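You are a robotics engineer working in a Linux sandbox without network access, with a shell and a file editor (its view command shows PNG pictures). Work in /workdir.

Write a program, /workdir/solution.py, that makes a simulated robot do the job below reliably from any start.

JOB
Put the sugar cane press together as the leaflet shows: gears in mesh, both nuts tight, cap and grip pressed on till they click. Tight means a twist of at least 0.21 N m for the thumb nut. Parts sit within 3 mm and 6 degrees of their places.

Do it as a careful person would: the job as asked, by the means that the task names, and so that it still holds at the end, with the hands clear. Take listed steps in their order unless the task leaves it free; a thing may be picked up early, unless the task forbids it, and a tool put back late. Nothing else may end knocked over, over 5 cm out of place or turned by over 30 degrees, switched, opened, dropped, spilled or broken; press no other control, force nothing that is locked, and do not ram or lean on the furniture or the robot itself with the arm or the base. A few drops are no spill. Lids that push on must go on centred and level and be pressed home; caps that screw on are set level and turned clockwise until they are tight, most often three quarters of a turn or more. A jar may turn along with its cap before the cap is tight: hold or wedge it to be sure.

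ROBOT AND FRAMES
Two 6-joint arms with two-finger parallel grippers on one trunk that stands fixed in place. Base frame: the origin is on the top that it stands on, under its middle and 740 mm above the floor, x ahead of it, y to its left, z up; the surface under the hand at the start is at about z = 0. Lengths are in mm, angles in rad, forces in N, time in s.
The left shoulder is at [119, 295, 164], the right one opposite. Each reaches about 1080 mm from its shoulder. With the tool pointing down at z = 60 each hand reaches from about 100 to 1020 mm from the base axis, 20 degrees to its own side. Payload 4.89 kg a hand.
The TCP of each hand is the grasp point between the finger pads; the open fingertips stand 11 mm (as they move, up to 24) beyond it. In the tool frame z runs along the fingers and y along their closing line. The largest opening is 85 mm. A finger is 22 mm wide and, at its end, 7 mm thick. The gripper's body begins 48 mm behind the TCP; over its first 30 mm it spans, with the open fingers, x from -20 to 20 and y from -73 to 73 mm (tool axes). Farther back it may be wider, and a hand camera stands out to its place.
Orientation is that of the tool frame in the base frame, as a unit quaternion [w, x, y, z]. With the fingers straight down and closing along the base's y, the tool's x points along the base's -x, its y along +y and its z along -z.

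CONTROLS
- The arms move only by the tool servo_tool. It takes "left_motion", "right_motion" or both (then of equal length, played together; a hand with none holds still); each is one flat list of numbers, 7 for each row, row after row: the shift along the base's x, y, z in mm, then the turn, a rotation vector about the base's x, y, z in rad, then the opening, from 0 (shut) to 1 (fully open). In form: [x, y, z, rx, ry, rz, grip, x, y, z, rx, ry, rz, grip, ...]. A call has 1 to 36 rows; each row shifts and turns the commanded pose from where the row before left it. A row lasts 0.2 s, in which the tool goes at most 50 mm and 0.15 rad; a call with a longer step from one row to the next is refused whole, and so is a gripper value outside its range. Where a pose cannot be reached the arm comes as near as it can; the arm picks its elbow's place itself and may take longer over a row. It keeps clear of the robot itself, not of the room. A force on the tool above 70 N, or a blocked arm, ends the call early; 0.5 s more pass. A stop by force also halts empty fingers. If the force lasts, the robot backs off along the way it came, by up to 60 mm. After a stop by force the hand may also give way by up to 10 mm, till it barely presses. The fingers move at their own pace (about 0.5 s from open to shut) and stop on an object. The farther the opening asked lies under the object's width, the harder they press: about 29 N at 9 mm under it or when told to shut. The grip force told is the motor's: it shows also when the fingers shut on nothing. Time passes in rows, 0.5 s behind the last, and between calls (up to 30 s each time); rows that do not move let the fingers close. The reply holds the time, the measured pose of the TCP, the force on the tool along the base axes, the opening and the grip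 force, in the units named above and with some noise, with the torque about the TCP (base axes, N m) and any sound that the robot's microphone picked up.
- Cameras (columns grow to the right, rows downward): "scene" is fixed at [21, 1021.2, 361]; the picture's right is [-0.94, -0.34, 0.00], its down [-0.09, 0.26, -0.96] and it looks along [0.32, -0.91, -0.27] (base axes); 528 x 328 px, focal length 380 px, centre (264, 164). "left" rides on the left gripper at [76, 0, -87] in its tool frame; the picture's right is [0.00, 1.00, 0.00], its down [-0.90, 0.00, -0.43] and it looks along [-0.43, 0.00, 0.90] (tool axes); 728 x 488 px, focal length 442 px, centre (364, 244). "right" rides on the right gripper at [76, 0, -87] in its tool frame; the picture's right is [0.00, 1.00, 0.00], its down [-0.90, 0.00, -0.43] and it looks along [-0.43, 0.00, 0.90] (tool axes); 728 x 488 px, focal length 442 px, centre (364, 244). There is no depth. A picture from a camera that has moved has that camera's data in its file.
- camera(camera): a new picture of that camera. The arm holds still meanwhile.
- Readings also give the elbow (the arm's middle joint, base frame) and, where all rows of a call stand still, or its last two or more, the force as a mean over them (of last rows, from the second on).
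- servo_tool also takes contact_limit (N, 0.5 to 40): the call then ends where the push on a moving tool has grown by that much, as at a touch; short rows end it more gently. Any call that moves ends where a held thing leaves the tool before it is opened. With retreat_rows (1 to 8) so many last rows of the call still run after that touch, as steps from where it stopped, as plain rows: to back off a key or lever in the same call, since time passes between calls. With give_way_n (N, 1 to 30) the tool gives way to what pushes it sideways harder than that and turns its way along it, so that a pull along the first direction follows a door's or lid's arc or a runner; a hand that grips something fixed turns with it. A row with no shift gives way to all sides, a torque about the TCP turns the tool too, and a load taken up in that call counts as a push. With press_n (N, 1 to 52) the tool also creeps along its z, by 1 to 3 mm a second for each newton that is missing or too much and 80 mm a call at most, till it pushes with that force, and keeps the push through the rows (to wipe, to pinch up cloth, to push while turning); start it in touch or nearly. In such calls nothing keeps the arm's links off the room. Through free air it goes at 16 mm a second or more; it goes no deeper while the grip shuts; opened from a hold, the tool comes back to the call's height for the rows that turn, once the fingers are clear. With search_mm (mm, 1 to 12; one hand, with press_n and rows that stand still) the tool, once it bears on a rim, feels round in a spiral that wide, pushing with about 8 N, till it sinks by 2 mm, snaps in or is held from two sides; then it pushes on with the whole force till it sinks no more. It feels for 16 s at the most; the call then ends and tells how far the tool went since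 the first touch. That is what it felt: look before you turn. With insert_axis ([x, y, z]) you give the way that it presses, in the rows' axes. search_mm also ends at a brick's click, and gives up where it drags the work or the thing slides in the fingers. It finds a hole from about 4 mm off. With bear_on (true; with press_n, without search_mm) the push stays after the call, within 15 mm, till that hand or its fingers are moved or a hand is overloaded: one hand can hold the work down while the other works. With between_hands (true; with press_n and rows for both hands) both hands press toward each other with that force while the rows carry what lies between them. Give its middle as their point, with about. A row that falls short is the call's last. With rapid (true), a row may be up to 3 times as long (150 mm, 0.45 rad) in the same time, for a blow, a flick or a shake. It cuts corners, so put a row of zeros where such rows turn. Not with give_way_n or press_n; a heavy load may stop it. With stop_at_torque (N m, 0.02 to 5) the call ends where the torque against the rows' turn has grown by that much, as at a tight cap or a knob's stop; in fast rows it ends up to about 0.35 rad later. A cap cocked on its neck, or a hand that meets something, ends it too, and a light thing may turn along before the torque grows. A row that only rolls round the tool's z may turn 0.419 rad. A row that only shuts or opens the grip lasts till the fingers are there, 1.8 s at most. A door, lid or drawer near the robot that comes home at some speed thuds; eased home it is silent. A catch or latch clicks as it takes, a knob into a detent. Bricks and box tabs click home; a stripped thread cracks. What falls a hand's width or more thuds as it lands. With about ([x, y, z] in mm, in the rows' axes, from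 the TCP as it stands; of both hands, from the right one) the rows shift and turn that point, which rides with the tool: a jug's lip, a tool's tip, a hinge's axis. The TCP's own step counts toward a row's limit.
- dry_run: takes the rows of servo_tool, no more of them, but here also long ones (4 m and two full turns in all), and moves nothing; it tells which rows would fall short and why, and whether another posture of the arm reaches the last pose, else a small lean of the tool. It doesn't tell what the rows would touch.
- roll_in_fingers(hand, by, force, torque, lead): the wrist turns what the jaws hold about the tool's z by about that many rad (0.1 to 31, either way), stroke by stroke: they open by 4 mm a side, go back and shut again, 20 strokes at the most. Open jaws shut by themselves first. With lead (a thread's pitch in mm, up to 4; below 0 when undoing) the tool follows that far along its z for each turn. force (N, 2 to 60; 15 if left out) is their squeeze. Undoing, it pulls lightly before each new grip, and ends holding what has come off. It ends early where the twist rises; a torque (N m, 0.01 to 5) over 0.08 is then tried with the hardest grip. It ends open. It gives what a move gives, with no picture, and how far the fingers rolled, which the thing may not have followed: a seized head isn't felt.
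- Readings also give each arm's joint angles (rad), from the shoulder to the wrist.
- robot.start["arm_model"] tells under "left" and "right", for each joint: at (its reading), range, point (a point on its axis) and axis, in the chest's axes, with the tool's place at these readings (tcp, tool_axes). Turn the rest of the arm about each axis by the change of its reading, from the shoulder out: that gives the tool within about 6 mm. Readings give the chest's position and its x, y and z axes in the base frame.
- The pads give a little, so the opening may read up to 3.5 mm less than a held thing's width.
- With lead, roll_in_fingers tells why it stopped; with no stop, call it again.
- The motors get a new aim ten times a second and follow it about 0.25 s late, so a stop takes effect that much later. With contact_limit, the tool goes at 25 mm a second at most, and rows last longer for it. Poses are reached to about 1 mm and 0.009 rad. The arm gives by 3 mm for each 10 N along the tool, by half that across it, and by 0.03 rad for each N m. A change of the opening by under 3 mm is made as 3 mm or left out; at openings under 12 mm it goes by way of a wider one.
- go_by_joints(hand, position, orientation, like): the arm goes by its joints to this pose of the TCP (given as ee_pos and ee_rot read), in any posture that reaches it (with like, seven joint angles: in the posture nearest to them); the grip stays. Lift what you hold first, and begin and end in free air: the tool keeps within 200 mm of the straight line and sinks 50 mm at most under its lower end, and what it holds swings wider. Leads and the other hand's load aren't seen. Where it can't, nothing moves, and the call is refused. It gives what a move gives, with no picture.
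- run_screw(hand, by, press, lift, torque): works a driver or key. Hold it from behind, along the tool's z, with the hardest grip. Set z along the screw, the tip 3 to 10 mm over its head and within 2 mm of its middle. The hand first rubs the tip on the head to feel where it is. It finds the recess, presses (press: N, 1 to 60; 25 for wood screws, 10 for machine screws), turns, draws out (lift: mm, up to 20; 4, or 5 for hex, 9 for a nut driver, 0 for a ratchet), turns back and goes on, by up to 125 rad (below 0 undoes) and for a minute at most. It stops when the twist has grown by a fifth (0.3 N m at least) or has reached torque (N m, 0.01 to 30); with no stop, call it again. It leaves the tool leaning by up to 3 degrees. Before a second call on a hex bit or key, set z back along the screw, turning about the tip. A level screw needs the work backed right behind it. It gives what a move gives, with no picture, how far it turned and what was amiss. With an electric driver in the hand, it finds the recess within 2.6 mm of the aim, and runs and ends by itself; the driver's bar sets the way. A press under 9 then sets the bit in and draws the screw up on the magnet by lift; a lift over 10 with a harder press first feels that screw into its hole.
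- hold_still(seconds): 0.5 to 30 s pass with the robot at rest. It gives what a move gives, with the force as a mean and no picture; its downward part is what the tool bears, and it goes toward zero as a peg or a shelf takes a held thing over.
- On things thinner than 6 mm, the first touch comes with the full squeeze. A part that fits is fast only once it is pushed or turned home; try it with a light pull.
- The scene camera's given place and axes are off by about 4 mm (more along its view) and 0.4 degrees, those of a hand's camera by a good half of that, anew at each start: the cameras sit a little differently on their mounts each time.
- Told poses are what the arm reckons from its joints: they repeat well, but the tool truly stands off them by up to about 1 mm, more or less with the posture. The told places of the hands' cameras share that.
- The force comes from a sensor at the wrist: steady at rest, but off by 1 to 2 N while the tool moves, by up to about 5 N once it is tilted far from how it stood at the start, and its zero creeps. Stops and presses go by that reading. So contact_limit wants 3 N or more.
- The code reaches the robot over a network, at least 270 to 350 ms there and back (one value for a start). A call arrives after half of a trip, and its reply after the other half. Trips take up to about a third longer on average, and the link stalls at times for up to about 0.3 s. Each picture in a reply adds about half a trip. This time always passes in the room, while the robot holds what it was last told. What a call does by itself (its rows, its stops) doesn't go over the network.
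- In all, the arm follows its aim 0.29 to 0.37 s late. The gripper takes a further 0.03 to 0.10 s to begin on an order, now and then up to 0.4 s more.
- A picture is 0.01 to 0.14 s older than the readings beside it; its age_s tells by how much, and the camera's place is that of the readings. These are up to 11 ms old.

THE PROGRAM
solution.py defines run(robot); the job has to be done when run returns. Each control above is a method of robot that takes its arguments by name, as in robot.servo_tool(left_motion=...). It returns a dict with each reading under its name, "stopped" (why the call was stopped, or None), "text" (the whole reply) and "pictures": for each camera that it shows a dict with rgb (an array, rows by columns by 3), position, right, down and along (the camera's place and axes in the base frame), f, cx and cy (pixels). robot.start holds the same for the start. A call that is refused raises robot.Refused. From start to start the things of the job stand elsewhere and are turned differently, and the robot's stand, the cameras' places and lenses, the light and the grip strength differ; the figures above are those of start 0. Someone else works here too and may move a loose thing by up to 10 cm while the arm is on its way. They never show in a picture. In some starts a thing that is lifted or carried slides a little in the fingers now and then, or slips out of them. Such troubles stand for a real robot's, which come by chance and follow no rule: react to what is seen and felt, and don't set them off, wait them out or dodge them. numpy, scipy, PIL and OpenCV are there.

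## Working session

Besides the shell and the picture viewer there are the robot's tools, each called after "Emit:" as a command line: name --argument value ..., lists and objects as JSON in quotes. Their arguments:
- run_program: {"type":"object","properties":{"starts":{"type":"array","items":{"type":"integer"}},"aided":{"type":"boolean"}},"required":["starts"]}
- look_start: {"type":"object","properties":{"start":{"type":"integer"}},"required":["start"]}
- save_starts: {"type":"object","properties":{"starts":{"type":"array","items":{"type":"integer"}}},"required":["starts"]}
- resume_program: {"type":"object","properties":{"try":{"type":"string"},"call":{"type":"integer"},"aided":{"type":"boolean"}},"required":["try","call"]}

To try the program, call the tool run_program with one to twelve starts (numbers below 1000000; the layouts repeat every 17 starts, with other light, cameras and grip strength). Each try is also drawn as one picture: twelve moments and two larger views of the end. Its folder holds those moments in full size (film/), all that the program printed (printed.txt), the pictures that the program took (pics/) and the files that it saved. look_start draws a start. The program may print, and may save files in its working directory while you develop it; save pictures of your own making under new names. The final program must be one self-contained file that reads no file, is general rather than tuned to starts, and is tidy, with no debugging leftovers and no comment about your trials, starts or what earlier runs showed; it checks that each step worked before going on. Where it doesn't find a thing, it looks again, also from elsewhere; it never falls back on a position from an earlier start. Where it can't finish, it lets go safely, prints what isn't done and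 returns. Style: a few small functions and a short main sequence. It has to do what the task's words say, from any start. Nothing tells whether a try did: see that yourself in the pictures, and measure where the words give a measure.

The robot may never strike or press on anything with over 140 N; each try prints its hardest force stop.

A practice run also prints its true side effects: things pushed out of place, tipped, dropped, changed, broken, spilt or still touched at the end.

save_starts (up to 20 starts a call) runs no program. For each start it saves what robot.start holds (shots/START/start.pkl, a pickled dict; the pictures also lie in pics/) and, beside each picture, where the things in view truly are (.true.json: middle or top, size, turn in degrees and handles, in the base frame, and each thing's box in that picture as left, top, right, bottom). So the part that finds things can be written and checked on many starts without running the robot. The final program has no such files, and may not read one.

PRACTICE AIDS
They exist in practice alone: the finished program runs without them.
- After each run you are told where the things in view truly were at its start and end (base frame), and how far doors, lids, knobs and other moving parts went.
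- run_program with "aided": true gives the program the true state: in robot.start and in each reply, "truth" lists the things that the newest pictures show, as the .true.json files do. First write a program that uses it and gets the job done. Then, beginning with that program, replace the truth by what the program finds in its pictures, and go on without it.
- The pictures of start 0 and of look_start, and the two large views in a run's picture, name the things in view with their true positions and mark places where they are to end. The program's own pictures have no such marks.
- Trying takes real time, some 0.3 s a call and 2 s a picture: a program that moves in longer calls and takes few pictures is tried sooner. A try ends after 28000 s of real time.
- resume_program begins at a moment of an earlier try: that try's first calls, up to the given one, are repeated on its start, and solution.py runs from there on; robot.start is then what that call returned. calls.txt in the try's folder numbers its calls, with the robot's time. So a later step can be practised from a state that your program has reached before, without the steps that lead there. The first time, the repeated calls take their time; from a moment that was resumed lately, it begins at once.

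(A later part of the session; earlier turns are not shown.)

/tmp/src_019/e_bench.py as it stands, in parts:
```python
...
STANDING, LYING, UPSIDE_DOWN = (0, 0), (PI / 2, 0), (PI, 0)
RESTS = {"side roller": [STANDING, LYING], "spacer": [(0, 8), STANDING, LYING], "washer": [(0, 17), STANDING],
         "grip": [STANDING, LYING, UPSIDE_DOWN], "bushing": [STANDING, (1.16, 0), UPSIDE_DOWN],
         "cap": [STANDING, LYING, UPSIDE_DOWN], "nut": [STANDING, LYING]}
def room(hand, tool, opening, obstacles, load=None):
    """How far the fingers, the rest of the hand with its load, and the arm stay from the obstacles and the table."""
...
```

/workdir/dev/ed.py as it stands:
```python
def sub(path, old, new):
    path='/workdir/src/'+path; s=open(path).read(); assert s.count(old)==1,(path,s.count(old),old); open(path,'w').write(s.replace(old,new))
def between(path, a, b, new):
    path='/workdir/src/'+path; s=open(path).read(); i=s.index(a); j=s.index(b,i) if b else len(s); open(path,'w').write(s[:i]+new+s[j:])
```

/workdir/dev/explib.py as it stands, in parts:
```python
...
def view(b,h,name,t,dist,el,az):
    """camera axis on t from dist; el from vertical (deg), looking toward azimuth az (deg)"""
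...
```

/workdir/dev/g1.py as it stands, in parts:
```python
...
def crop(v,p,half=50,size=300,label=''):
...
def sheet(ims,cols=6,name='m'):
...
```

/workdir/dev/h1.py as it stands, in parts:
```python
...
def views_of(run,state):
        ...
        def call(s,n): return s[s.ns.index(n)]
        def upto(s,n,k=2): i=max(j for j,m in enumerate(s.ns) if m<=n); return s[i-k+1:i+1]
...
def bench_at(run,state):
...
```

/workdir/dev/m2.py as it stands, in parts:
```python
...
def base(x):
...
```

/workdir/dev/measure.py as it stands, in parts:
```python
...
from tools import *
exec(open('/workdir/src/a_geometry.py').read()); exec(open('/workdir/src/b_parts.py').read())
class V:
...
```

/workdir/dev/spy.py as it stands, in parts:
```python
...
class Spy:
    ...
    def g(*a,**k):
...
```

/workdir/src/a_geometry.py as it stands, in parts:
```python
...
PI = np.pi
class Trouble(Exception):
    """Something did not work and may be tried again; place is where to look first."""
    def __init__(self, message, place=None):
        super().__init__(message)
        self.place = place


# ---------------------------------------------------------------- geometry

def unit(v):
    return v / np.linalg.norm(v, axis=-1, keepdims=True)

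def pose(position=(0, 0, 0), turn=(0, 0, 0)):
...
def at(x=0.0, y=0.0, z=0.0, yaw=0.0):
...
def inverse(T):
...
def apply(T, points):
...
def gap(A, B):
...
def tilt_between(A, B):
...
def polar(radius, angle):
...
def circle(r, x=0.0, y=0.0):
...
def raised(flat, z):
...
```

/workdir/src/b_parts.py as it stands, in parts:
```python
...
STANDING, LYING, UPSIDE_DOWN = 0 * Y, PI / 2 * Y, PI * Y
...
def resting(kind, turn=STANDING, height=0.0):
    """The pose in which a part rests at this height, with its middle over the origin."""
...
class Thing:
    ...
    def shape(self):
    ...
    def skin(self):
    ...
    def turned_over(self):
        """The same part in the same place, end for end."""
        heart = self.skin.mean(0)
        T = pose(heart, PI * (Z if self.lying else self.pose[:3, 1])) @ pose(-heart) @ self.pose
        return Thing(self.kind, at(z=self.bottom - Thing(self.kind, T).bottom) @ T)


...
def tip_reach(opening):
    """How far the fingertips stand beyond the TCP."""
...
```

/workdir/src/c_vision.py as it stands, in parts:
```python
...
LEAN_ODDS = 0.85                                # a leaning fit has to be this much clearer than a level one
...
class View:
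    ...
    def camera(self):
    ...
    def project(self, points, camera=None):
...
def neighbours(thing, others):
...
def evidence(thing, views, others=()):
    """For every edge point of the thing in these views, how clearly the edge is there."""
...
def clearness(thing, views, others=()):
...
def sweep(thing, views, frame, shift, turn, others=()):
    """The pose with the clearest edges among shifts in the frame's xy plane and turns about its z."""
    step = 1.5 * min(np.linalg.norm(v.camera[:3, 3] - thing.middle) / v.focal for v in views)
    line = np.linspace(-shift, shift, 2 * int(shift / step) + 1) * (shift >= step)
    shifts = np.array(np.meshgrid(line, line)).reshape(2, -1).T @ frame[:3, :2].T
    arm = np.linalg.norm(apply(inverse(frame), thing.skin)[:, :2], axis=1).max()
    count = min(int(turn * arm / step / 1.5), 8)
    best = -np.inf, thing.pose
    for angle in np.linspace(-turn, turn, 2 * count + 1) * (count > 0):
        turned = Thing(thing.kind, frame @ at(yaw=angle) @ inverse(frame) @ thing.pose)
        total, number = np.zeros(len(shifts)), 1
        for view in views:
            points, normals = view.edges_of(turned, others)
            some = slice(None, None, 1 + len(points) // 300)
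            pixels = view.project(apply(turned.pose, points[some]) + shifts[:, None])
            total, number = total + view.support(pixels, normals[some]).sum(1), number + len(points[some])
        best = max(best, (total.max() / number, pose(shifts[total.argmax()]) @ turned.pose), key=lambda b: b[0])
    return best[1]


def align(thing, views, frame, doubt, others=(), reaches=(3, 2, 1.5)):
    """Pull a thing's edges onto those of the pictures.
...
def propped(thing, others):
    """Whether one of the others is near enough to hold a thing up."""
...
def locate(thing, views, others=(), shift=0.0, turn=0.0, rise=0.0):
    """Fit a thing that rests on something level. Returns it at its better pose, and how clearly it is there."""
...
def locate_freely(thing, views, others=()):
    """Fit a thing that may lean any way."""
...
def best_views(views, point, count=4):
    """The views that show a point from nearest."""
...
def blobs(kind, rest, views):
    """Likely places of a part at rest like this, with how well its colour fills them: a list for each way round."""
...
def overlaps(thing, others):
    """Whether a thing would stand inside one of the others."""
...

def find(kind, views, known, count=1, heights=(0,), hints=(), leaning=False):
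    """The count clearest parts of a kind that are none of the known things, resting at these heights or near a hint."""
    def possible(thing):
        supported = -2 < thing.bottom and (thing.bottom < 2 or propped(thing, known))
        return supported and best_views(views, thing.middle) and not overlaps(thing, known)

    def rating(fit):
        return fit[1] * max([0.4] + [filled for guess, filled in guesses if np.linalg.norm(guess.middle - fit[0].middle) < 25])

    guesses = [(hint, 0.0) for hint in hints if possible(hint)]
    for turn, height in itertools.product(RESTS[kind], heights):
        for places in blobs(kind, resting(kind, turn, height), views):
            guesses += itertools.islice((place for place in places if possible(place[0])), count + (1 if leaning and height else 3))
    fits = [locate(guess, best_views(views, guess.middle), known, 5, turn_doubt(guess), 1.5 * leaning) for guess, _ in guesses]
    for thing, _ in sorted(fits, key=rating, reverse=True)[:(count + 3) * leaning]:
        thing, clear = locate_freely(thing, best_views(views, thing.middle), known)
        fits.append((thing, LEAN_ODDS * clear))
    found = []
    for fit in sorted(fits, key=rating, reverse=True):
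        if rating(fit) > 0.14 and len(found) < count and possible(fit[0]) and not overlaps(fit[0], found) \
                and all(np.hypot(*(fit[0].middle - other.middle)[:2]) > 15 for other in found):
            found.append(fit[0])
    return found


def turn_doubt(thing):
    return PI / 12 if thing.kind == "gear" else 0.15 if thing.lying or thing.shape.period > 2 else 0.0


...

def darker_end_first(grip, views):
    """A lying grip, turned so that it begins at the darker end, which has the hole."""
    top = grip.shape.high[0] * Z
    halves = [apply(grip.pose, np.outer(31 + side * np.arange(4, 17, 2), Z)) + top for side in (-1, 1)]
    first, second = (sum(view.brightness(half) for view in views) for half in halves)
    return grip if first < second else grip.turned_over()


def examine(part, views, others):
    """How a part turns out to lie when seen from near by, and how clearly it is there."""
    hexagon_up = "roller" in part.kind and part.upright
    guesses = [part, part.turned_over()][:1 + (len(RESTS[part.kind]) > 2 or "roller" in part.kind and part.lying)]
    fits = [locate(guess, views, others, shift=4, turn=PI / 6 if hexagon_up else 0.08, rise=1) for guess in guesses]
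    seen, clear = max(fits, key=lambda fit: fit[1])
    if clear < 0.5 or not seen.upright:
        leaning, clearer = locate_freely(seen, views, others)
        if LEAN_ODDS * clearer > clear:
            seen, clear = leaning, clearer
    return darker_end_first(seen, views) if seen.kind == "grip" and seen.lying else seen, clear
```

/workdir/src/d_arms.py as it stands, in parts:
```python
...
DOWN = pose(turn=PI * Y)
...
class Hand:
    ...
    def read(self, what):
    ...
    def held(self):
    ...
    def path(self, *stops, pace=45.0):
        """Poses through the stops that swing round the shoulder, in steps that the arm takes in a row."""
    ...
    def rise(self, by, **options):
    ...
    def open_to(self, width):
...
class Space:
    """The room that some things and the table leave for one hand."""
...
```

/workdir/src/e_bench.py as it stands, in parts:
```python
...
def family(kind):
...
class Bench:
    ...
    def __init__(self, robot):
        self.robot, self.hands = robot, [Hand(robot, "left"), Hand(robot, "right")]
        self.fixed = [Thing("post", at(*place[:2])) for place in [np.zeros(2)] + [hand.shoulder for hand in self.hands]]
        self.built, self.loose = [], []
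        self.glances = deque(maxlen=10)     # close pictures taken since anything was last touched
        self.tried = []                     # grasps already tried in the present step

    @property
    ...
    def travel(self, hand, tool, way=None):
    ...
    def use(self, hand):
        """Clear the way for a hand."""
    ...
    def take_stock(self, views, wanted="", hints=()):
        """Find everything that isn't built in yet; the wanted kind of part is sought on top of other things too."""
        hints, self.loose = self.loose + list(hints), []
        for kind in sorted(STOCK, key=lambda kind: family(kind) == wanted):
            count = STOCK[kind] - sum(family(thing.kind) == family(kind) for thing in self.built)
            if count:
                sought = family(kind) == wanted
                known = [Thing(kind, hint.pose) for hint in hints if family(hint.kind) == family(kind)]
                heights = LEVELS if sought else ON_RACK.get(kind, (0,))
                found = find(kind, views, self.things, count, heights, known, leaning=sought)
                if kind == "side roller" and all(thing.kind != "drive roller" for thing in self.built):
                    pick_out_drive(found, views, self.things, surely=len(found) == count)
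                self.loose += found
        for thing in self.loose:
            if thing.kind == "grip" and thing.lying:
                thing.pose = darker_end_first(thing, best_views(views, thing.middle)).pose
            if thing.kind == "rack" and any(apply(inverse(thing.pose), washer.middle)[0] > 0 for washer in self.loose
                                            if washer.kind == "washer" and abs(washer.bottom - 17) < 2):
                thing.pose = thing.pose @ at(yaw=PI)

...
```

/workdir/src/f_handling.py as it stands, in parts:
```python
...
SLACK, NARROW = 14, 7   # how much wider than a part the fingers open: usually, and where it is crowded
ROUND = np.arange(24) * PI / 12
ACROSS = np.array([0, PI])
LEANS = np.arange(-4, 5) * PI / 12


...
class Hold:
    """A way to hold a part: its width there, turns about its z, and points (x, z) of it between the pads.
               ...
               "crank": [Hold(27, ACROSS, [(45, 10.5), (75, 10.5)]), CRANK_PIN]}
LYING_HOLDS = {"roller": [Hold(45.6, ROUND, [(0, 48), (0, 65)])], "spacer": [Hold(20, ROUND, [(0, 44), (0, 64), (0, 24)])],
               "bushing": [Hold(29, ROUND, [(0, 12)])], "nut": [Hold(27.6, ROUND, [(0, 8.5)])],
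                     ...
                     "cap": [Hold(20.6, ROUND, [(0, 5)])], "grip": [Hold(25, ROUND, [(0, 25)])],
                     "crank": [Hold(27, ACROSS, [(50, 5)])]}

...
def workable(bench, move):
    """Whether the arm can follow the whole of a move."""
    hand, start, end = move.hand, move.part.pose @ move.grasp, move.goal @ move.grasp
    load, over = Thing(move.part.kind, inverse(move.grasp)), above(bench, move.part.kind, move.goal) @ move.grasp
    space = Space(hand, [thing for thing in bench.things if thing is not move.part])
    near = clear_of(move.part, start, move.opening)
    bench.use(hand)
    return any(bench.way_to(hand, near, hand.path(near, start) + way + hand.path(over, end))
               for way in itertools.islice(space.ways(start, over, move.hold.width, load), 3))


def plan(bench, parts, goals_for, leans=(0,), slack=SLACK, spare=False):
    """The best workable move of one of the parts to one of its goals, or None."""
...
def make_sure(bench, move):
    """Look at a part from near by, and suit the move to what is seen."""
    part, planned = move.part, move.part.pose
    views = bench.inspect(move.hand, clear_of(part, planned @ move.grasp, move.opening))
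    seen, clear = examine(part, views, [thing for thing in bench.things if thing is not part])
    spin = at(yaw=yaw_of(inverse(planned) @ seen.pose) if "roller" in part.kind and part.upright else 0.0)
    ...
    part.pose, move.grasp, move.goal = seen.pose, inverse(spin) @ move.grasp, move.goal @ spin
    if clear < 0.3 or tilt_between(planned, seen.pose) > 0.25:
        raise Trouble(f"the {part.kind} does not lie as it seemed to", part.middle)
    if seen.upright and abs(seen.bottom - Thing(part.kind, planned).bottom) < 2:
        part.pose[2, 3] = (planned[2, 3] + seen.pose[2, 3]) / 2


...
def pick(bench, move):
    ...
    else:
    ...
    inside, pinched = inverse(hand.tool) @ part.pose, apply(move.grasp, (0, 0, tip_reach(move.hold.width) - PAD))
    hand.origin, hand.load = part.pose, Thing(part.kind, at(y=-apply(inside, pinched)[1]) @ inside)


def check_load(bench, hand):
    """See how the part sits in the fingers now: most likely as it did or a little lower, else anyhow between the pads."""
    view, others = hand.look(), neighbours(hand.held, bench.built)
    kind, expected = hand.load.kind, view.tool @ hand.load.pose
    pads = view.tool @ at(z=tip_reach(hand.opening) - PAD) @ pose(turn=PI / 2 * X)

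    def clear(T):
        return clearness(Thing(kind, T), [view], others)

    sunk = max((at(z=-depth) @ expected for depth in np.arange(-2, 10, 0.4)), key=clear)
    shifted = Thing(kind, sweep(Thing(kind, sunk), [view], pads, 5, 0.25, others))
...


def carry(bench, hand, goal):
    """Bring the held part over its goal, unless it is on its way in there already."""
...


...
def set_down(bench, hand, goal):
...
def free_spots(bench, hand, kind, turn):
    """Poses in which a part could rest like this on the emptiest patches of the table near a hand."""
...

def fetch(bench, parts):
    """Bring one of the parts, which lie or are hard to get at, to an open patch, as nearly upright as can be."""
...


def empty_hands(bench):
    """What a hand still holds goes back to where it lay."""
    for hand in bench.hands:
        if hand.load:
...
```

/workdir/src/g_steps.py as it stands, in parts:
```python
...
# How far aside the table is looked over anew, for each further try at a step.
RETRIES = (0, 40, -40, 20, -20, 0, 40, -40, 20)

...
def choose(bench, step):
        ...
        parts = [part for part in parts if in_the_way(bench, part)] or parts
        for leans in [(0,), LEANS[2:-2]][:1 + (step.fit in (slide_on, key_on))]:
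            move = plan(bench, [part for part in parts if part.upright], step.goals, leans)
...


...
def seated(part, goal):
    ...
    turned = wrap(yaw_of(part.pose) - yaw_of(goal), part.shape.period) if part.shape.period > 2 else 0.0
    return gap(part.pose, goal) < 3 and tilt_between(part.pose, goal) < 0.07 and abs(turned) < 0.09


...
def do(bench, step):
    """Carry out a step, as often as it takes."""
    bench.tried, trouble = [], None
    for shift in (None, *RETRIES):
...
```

View /workdir/pics/m.png

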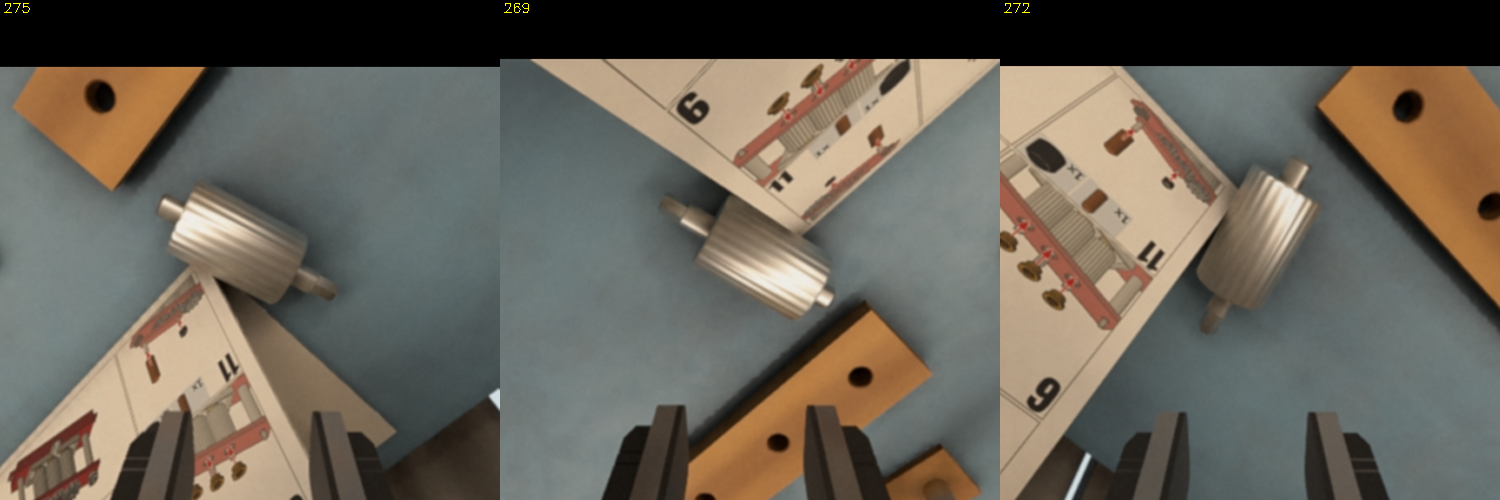

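```bash
cd /workdir; python3 - <<'E'
import sys; sys.path.insert(0,'dev')
from ed import *
sub('b_parts.py','''        heart = self.skin.mean(0)
''','''        heart = apply(self.pose, 47.5 * Z) if "roller" in self.kind else self.middle
''')
E
cat > dev/t7.py <<'E'
import sys,re; sys.argv=['x']
exec(open('/workdir/dev/g1.py').read())
ims=[]
def both(g,views):
    out=[]
    for t in (g,g.turned_over()):
        s,c=locate(t,views,(),4,.08); e=evidence(s,views); out.append((c,(e-.3).sum(),s))
    return out
for run in ['024_start9','024_start10','024_start11','024_start14','024_start15','023_start6']:
    hs,V,st=views_of(run,'state19'); seen=[]
    for l in open(f'/workdir/runs/{run}/log.txt'):
        m=re.search(r'#(\d+) examine grip mid \[\s*(\S+)\s+(\S+)\s+(\S+)\s*\] yaw (\S+) tilt 90',l)
        if not m: continue
        n=int(m[1]); p=np.array([float(m[2]),float(m[3]),12.5])
        if any(np.linalg.norm(p-q)<15 for q in seen): continue
        seen.append(p); g=Thing('grip',at(p[0],p[1],0,np.radians(float(m[5])))@resting('grip',LYING))
        views=V.upto(n,2); a,b=both(g,views); w=max(a,b,key=lambda r:r[0])[2]
        print(run,n,f'close {a[0]:.2f} {b[0]:.2f} | {a[1]:.0f} {b[1]:.0f}',[f'{x[0][0]:.2f}/{x[1][0]:.2f}' for x in(both(g,[v]) for v in views)],end=' ')
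        if len(seen)==1 and '023' not in run:
            a,b=both(g,best_views(V[:24],p)); print(f'far {a[0]:.2f} {b[0]:.2f}',end='')
        print()
        for v in views:
            im=crop(v,p,50,200,f'{run[-7:]} {n}'); d=np.linalg.norm(v.camera[:3,3]-p); r=50*v.focal/d
            u=(v.project(w.pose[:3,3])-v.project(p))*100/r+100; cv2.circle(im,tuple(int(x) for x in u),4,(0,255,0),1); ims.append(im)
sheet(ims,8)
E
python3 dev/t7.py
```

```text
024_start9 885 close 0.61 0.48 | 116 64 ['0.59/0.42', '0.59/0.50'] far 0.58 0.58
024_start9 908 close 0.66 0.55 | 141 102 ['0.61/0.51', '0.66/0.56'] 
024_start10 897 close 0.29 0.46 | 1 70 ['0.24/0.40', '0.60/0.53'] far 0.61 0.58
024_start10 978 close 0.66 0.56 | 147 106 ['0.64/0.51', '0.67/0.58'] 
024_start11 1480 close 0.64 0.57 | 124 113 ['0.62/0.52', '0.63/0.58'] far 0.64 0.58
024_start14 1296 close 0.57 0.48 | 112 78 ['0.53/0.45', '0.62/0.52'] far 0.56 0.57
024_start15 1118 close 0.32 0.56 | 12 96 ['0.29/0.57', '0.33/0.41'] far 0.45 0.60
023_start6 733 close 0.64 0.55 | 133 92 ['0.64/0.53', '0.64/0.53'] 
023_start6 760 close 0.66 0.56 | 145 107 ['0.59/0.51', '0.67/0.56'] 
```

View /workdir/pics/m.png

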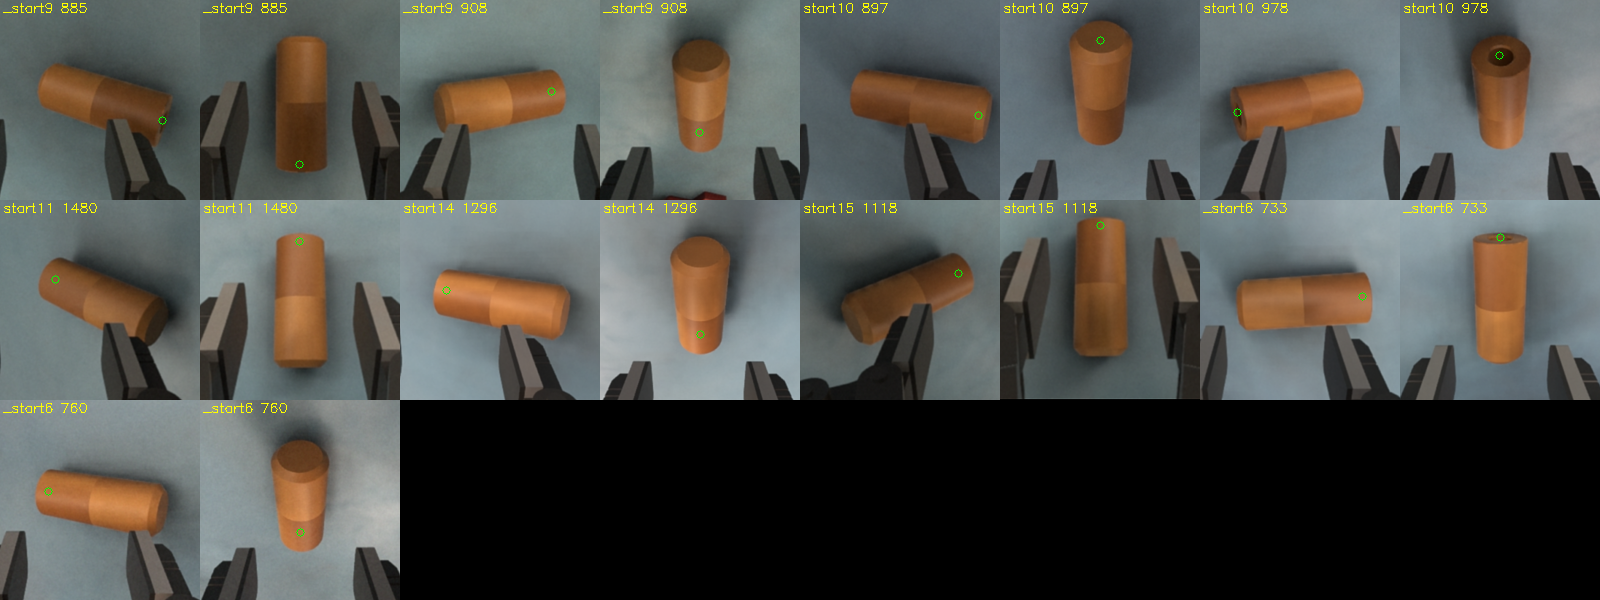

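```bash
cd /workdir; python3 - <<'E'
import sys; sys.path.insert(0,'dev')
from ed import *
# ---- troubles
sub('a_geometry.py','''        self.place = place

''','''        self.place = place


class Surprise(Trouble):
    """A part is seen clearly to lie otherwise than was thought, so that only the plan has to change."""

''')
# ---- vision
sub('c_vision.py','''    step = 1.5 * min(np.linalg.norm(v.camera[:3, 3] - thing.middle) / v.focal for v in views)
''','''    step = 1.5 * min((np.linalg.norm(v.camera[:3, 3] - thing.middle) / v.focal for v in views), default=10)
''')
between('c_vision.py','def find(kind','def turn_doubt','''def novelty(thing, others):
    """The share of a thing's edges that are not those of the others."""
    rims = [apply(other.pose, other.shape.rims[0]) for other in neighbours(thing, others)]
    return (cKDTree(np.vstack(rims)).query(apply(thing.pose, thing.shape.rims[0]))[0] > 2).mean() if rims else 1.0


def find(kind, views, known, count=1, heights=(0,), hints=(), leaning=False, doubts=()):
    """The count clearest parts of a kind that are none of the known things, resting at these heights or near a hint.

    What is seen at one of the places in doubt counts for less.
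    """
    def possible(thing):
        supported = -2 < thing.bottom and (thing.bottom < 2 or propped(thing, known))
        return supported and best_views(views, thing.middle) and not overlaps(thing, known)

    def fitted(guess):
        return locate(guess, best_views(views, guess.middle), known, 5, turn_doubt(guess), 1.5 * leaning)

    def rating(fit):
        filled = max([0.4] + [share for guess, share in guesses if np.linalg.norm(guess.middle - fit[0].middle) < 25])
        return fit[1] * filled * novelty(fit[0], known) ** 0.5

    def rank(fit):
        return -rating(fit) * 0.6 ** sum(np.linalg.norm(fit[0].middle - place) < 12 for place in doubts)

    fits, guesses, found = [fitted(hint) for hint in hints if possible(hint)], [], []
    if leaning or sum(clear > 0.45 for _, clear in fits) < count:
        for turn, height in itertools.product(RESTS[kind], heights):
            for places in blobs(kind, resting(kind, turn, height), views):
                guesses += itertools.islice((p for p in places if possible(p[0])), count + (1 if leaning and height else 3))
    fits += [fitted(guess) for guess, _ in guesses]
    for thing, _ in sorted(fits, key=rank)[:(count + 3) * leaning]:
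        thing, clear = locate_freely(thing, best_views(views, thing.middle), known)
        fits.append((thing, LEAN_ODDS * clear))
    for fit in sorted(fits, key=rank):
        apart = all(np.hypot(*(fit[0].middle - other.middle)[:2]) > 15 for other in found)
        if len(found) < count and apart and rating(fit) > 0.14 and possible(fit[0]) and not overlaps(fit[0], found):
            found.append(fit[0])
    return found


''')
between('c_vision.py','def darker_end_first',None,'''def examine(part, views, others):
    """How a part turns out to lie when seen from near by, and how clearly it is there."""
    turn = PI / 6 if "roller" in part.kind and part.upright else 0.08
    fits = [locate(part, views, others, 5, turn, 1)]
    for _ in range(2 * (len(RESTS[part.kind]) > 2 or "roller" in part.kind and part.lying)):
        fits.append(locate(fits[-1][0].turned_over(), views, others, 5, turn, 1))
    seen, clear = max(fits, key=lambda fit: fit[1])
    if clear < 0.5 or not seen.upright:
        leaning, clearer = locate_freely(seen, views, others)
        if LEAN_ODDS * clearer > clear:
            return leaning, clearer
    return seen, clear
''')
# ---- bench
sub('e_bench.py','''        self.tried = []                     # grasps already tried in the present step
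''','''        self.tried, self.doubts = [], []    # grasps tried in the present step, and places where it went wrong
''')
sub('e_bench.py','known, leaning=sought)','known, sought, self.doubts)')
sub('e_bench.py','''            if thing.kind == "grip" and thing.lying:
                thing.pose = darker_end_first(thing, best_views(views, thing.middle)).pose
''','')
# ---- handling
sub('f_handling.py','LEANS = np.arange(-4, 5) * PI / 12\n','LEANS = np.arange(-6, 7) * PI / 18\nTIPPED = (1.1 * Y, -1.1 * Y)    # let go at this slant, a long flat part falls right side up\n')
sub('f_handling.py','[(0, 48), (0, 65)]','[(0, 48), (0, 62), (0, 74), (0, 34)]')
sub('f_handling.py','''"crank": [Hold(27, ACROSS, [(50, 5)])]}''','''"crank": [Hold(27, ACROSS, [(5, 5), (95, 5)])], "pan": [Hold(58.4, ACROSS, [(-72, 5), (72, 5)])]}''')
sub('f_handling.py','''    bench.use(hand)
    return any(bench''','''    if min(space.room(T, move.opening).min() for T in hand.path(near, start, pace=8)[:-1]) < 1:
        return False
    bench.use(hand)
    return any(bench''')
sub('f_handling.py','''    if clear < 0.3 or tilt_between(planned, seen.pose) > 0.25:
        raise Trouble(f"the {part.kind} does not lie as it seemed to", part.middle)
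''','''    if clear < 0.3 or tilt_between(planned, seen.pose) > 0.25:
        raise (Surprise if clear > 0.45 else Trouble)(f"the {part.kind} does not lie as it seemed to", part.middle)
''')
sub('f_handling.py','''    hand.origin, hand.load = part.pose, Thing(part.kind, at(y=-apply(inside, pinched)[1]) @ inside)
''','''    hand.origin, hand.load = part.pose, Thing(part.kind, at(y=-apply(inside, pinched)[1]) @ inside)
    draw_out(bench, hand)


def draw_out(bench, hand):
    """Pull the held part out from under the pan's spout, if it is there."""
    x, y, z = apply(inverse(hand.base), hand.held.skin).T
    under = (abs(x) < 17) & (-66 < y) & (y < -30)
    if len(bench.built) > 1 and under.any() and z.min() < 20:
        shift = pose((-66 - y[under].max()) * hand.base[:3, 1])
        hand.move(at(z=2) @ shift @ hand.tool, contact_limit=8)
        hand.origin = shift @ hand.origin
''')
between('f_handling.py','    sunk = max(','def carry','''    def refit(tilt):
        guess = Thing(kind, pads @ at(yaw=tilt) @ inverse(pads) @ sunk)
        guess.pose = sweep(guess, [view], pads, 5, 0.25, others)
        return align(guess, [view], pads, (2, 2, 0, 0, 0, 0.05), others)[0]

    seen = sunk = max((at(z=-depth) @ expected for depth in np.arange(-2, 10, 0.4)), key=clear)
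    for tilts in (0,), (-1, -0.5, 0.5, 1) * (clear(sunk) < 0.5):
        seen = max([seen, *map(refit, tilts)], key=lambda T: clear(T) + 0.1 * (T is seen))
    if clear(seen) > 0.25:
        hand.load = Thing(kind, inverse(view.tool) @ seen)
    if clear(seen) <= 0.25 or tilt_between(seen, expected) > 0.35:
        raise Trouble(f"the {kind} does not sit right in the fingers", hand.origin[:3, 3])


''')
between('f_handling.py','def fetch(bench','def empty_hands','''def drag(bench, part):
    """Pull a part that leaves the fingers no room out into the open, with the fingertips pressed on top of it."""
    def freedom(shift):
        return sum(min(spaces[0].points.query(skin + share * shift)[0].min(), 30) for share in (0.25, 0.5, 1))

    def ease(option):
        return min(option[0].ease(pose(share * pull + 3 * Z) @ option[1], 0) for share in (0, 1))

    spaces, skin = [Space(hand, [thing for thing in bench.things if thing is not part]) for hand in bench.hands], part.skin
    pull = max(raised(polar(45, ROUND), 0), key=freedom)
    top = skin[skin[:, 2] > skin[:, 2].max() - 1].mean(0) + 4 * unit(pull)
    tools = [pose(top, yaw * Z) @ pose(turn=lean * Y) @ DOWN @ at(z=-tip_reach(0)) for yaw in ROUND for lean in LEANS[2:-2:2]]
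    space, tool = max(itertools.product(spaces, tools), key=ease)
    if ease((space, tool)) > -np.inf:
        hand = space.hand
        bench.use(hand)
        hand.open_to(0)
        bench.travel(hand, at(z=25) @ tool)
        bench.glances.clear()
        hand.rise(-35, pace=2, contact_limit=3)
        hand.rise(-2)
        hand.move(pose(pull) @ hand.tool, pace=4, contact_limit=15)
        hand.rise(30)


def fetch(bench, parts):
    """Bring one of the parts, which lie or are hard to get at, to an open patch, as nearly upright as can be."""
    kind = parts[0].kind
    tipped = TIPPED * (kind in ("pan", "crank") and parts[0].pose[2, 2] < -0.7)
    for turn, slack in itertools.product((STANDING, *tipped, *RESTS[kind][1:]), (SLACK, NARROW)):
        move = plan(bench, parts, lambda hand: free_spots(bench, hand, kind, turn), LEANS, slack, spare=True)
        if move:
            pick(bench, move)
            carry(bench, move.hand, move.goal)
            check_load(bench, move.hand)
            set_down(bench, move.hand, move.goal)
            if any(turn is slant for slant in tipped):
                raise Trouble(f"the {kind} had to be tipped over", move.goal[:3, 3])
            return
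    drag(bench, parts[0])
    raise Trouble(f"there was no room to take the {kind}", parts[0].middle)


''')
# ---- steps
sub('g_steps.py','RETRIES = (0, 40, -40, 20, -20, 0, 40, -40, 20)','RETRIES = (0, 40, -40, 20, -20) * 3')
sub('g_steps.py','LEANS[2:-2]]','LEANS[3:-3]]')
sub('g_steps.py','''    return gap(part.pose, goal) < 3 and tilt_between(part.pose, goal) < 0.07 and abs(turned) < 0.09
''','''    return (abs(part.pose - goal)[:3, 3] < (2.5, 2.5, 4)).all() and tilt_between(part.pose, goal) < 0.07 and abs(turned) < 0.09
''')
sub('g_steps.py','''    empty_hands(bench)
    if trouble.place is not None:
''','''    if isinstance(trouble, Surprise):
        return None
    empty_hands(bench)
    if trouble.place is not None:
        bench.doubts.append(trouble.place)
''')
sub('g_steps.py','    bench.tried, trouble = [], None','    bench.tried, bench.doubts, trouble = [], [], None')
E
cat > dev/t8.py <<'E'
"""offline take_stock from a stockN.pkl: t8.py run N"""
import sys; AR=sys.argv[1:]; sys.argv=['x']
exec(open('/workdir/dev/g1.py').read())
def restock(run,n,doubts=()):
    b,st=bench_at(run,f'stock{n}'); hs,V,_=views_of(run,f'stock{n}'); views=[V.call(k) for k in st['ns']]
    b.loose=[Thing(*t) for t in st['old']]; b.doubts=list(doubts); t0=time.time(); old=list(b.loose)
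    b.take_stock(views,st['wanted'])
    print(run,n,f'{time.time()-t0:.0f}s',len(old),len(b.loose))
    for t in b.loose:
        near=best_views(views,t.middle)
        if family(t.kind)==st['wanted'] or not any(gap(o.pose,t.pose)<4 for o in old): print('  ',t.kind,t.middle,f'tilt {np.degrees(tilt_between(t.pose,np.eye(4))):.0f} clear {clearness(t,near,neighbours(t,b.things)):.2f}')
    return b,views
if AR:
    for n in AR[1:]: restock(AR[0],int(n))
E
python3 dev/t8.py 024_start8 681 761 & python3 dev/t8.py 024_start13 173 454; wait
```

```text
024_start8 681 27s 13 13
   bushing [330.1   33.82  12.07] tilt 66 clear 0.64
024_start8 761 33s 13 13
   bushing [380.63  98.48 136.29] tilt 180 clear 0.57
024_start13 173 105s 21 22
   grip [ 619.19 -349.42   12.47] tilt 90 clear 0.60
   pan [ 414.33 -386.      7.25] tilt 0 clear 0.74
024_start13 454 40s 15 16
   grip [ 711.87 -705.97   12.47] tilt 90 clear 0.29
   plate [ 499.3  -297.72    5.  ] tilt 0 clear 0.79
```

```bash
cd /workdir && ls && wc -l src/*.py dev/*.py
```

```text
dev
pics
runs
shots
solution.py
src
start0
   183 src/a_geometry.py
   140 src/b_parts.py
   361 src/c_vision.py
   194 src/d_arms.py
   152 src/e_bench.py
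   288 src/f_handling.py
   216 src/g_steps.py
    33 src/h_main.py
    10 dev/build.py
    41 dev/c1.py
    13 dev/collect.py
     9 dev/d1.py
    13 dev/data.py
     8 dev/draw.py
     4 dev/ed.py
    40 dev/explib.py
    14 dev/f1.py
    22 dev/f2.py
    13 dev/f3.py
    31 dev/f4.py
    26 dev/g1.py
    34 dev/h1.py
    12 dev/h2.py
    14 dev/h3.py
    28 dev/k1.py
    16 dev/k2.py
    10 dev/l1.py
    27 dev/layouts.py
    18 dev/lg.py
    12 dev/m1.py
    40 dev/m2.py
    18 dev/main1.py
    38 dev/main2.py
    32 dev/main3.py
    76 dev/measure.py
    11 dev/offline.py
    14 dev/s1.py
    22 dev/s2.py
    33 dev/s3.py
    17 dev/s4.py
   103 dev/spy.py
    49 dev/survey_prog.py
    30 dev/t.py
    17 dev/t2.py
    34 dev/t3.py
     7 dev/t4.py
    23 dev/t5.py
     8 dev/t6.py
    25 dev/t7.py
    14 dev/t8.py
    49 dev/tools.py
  2642 total
```

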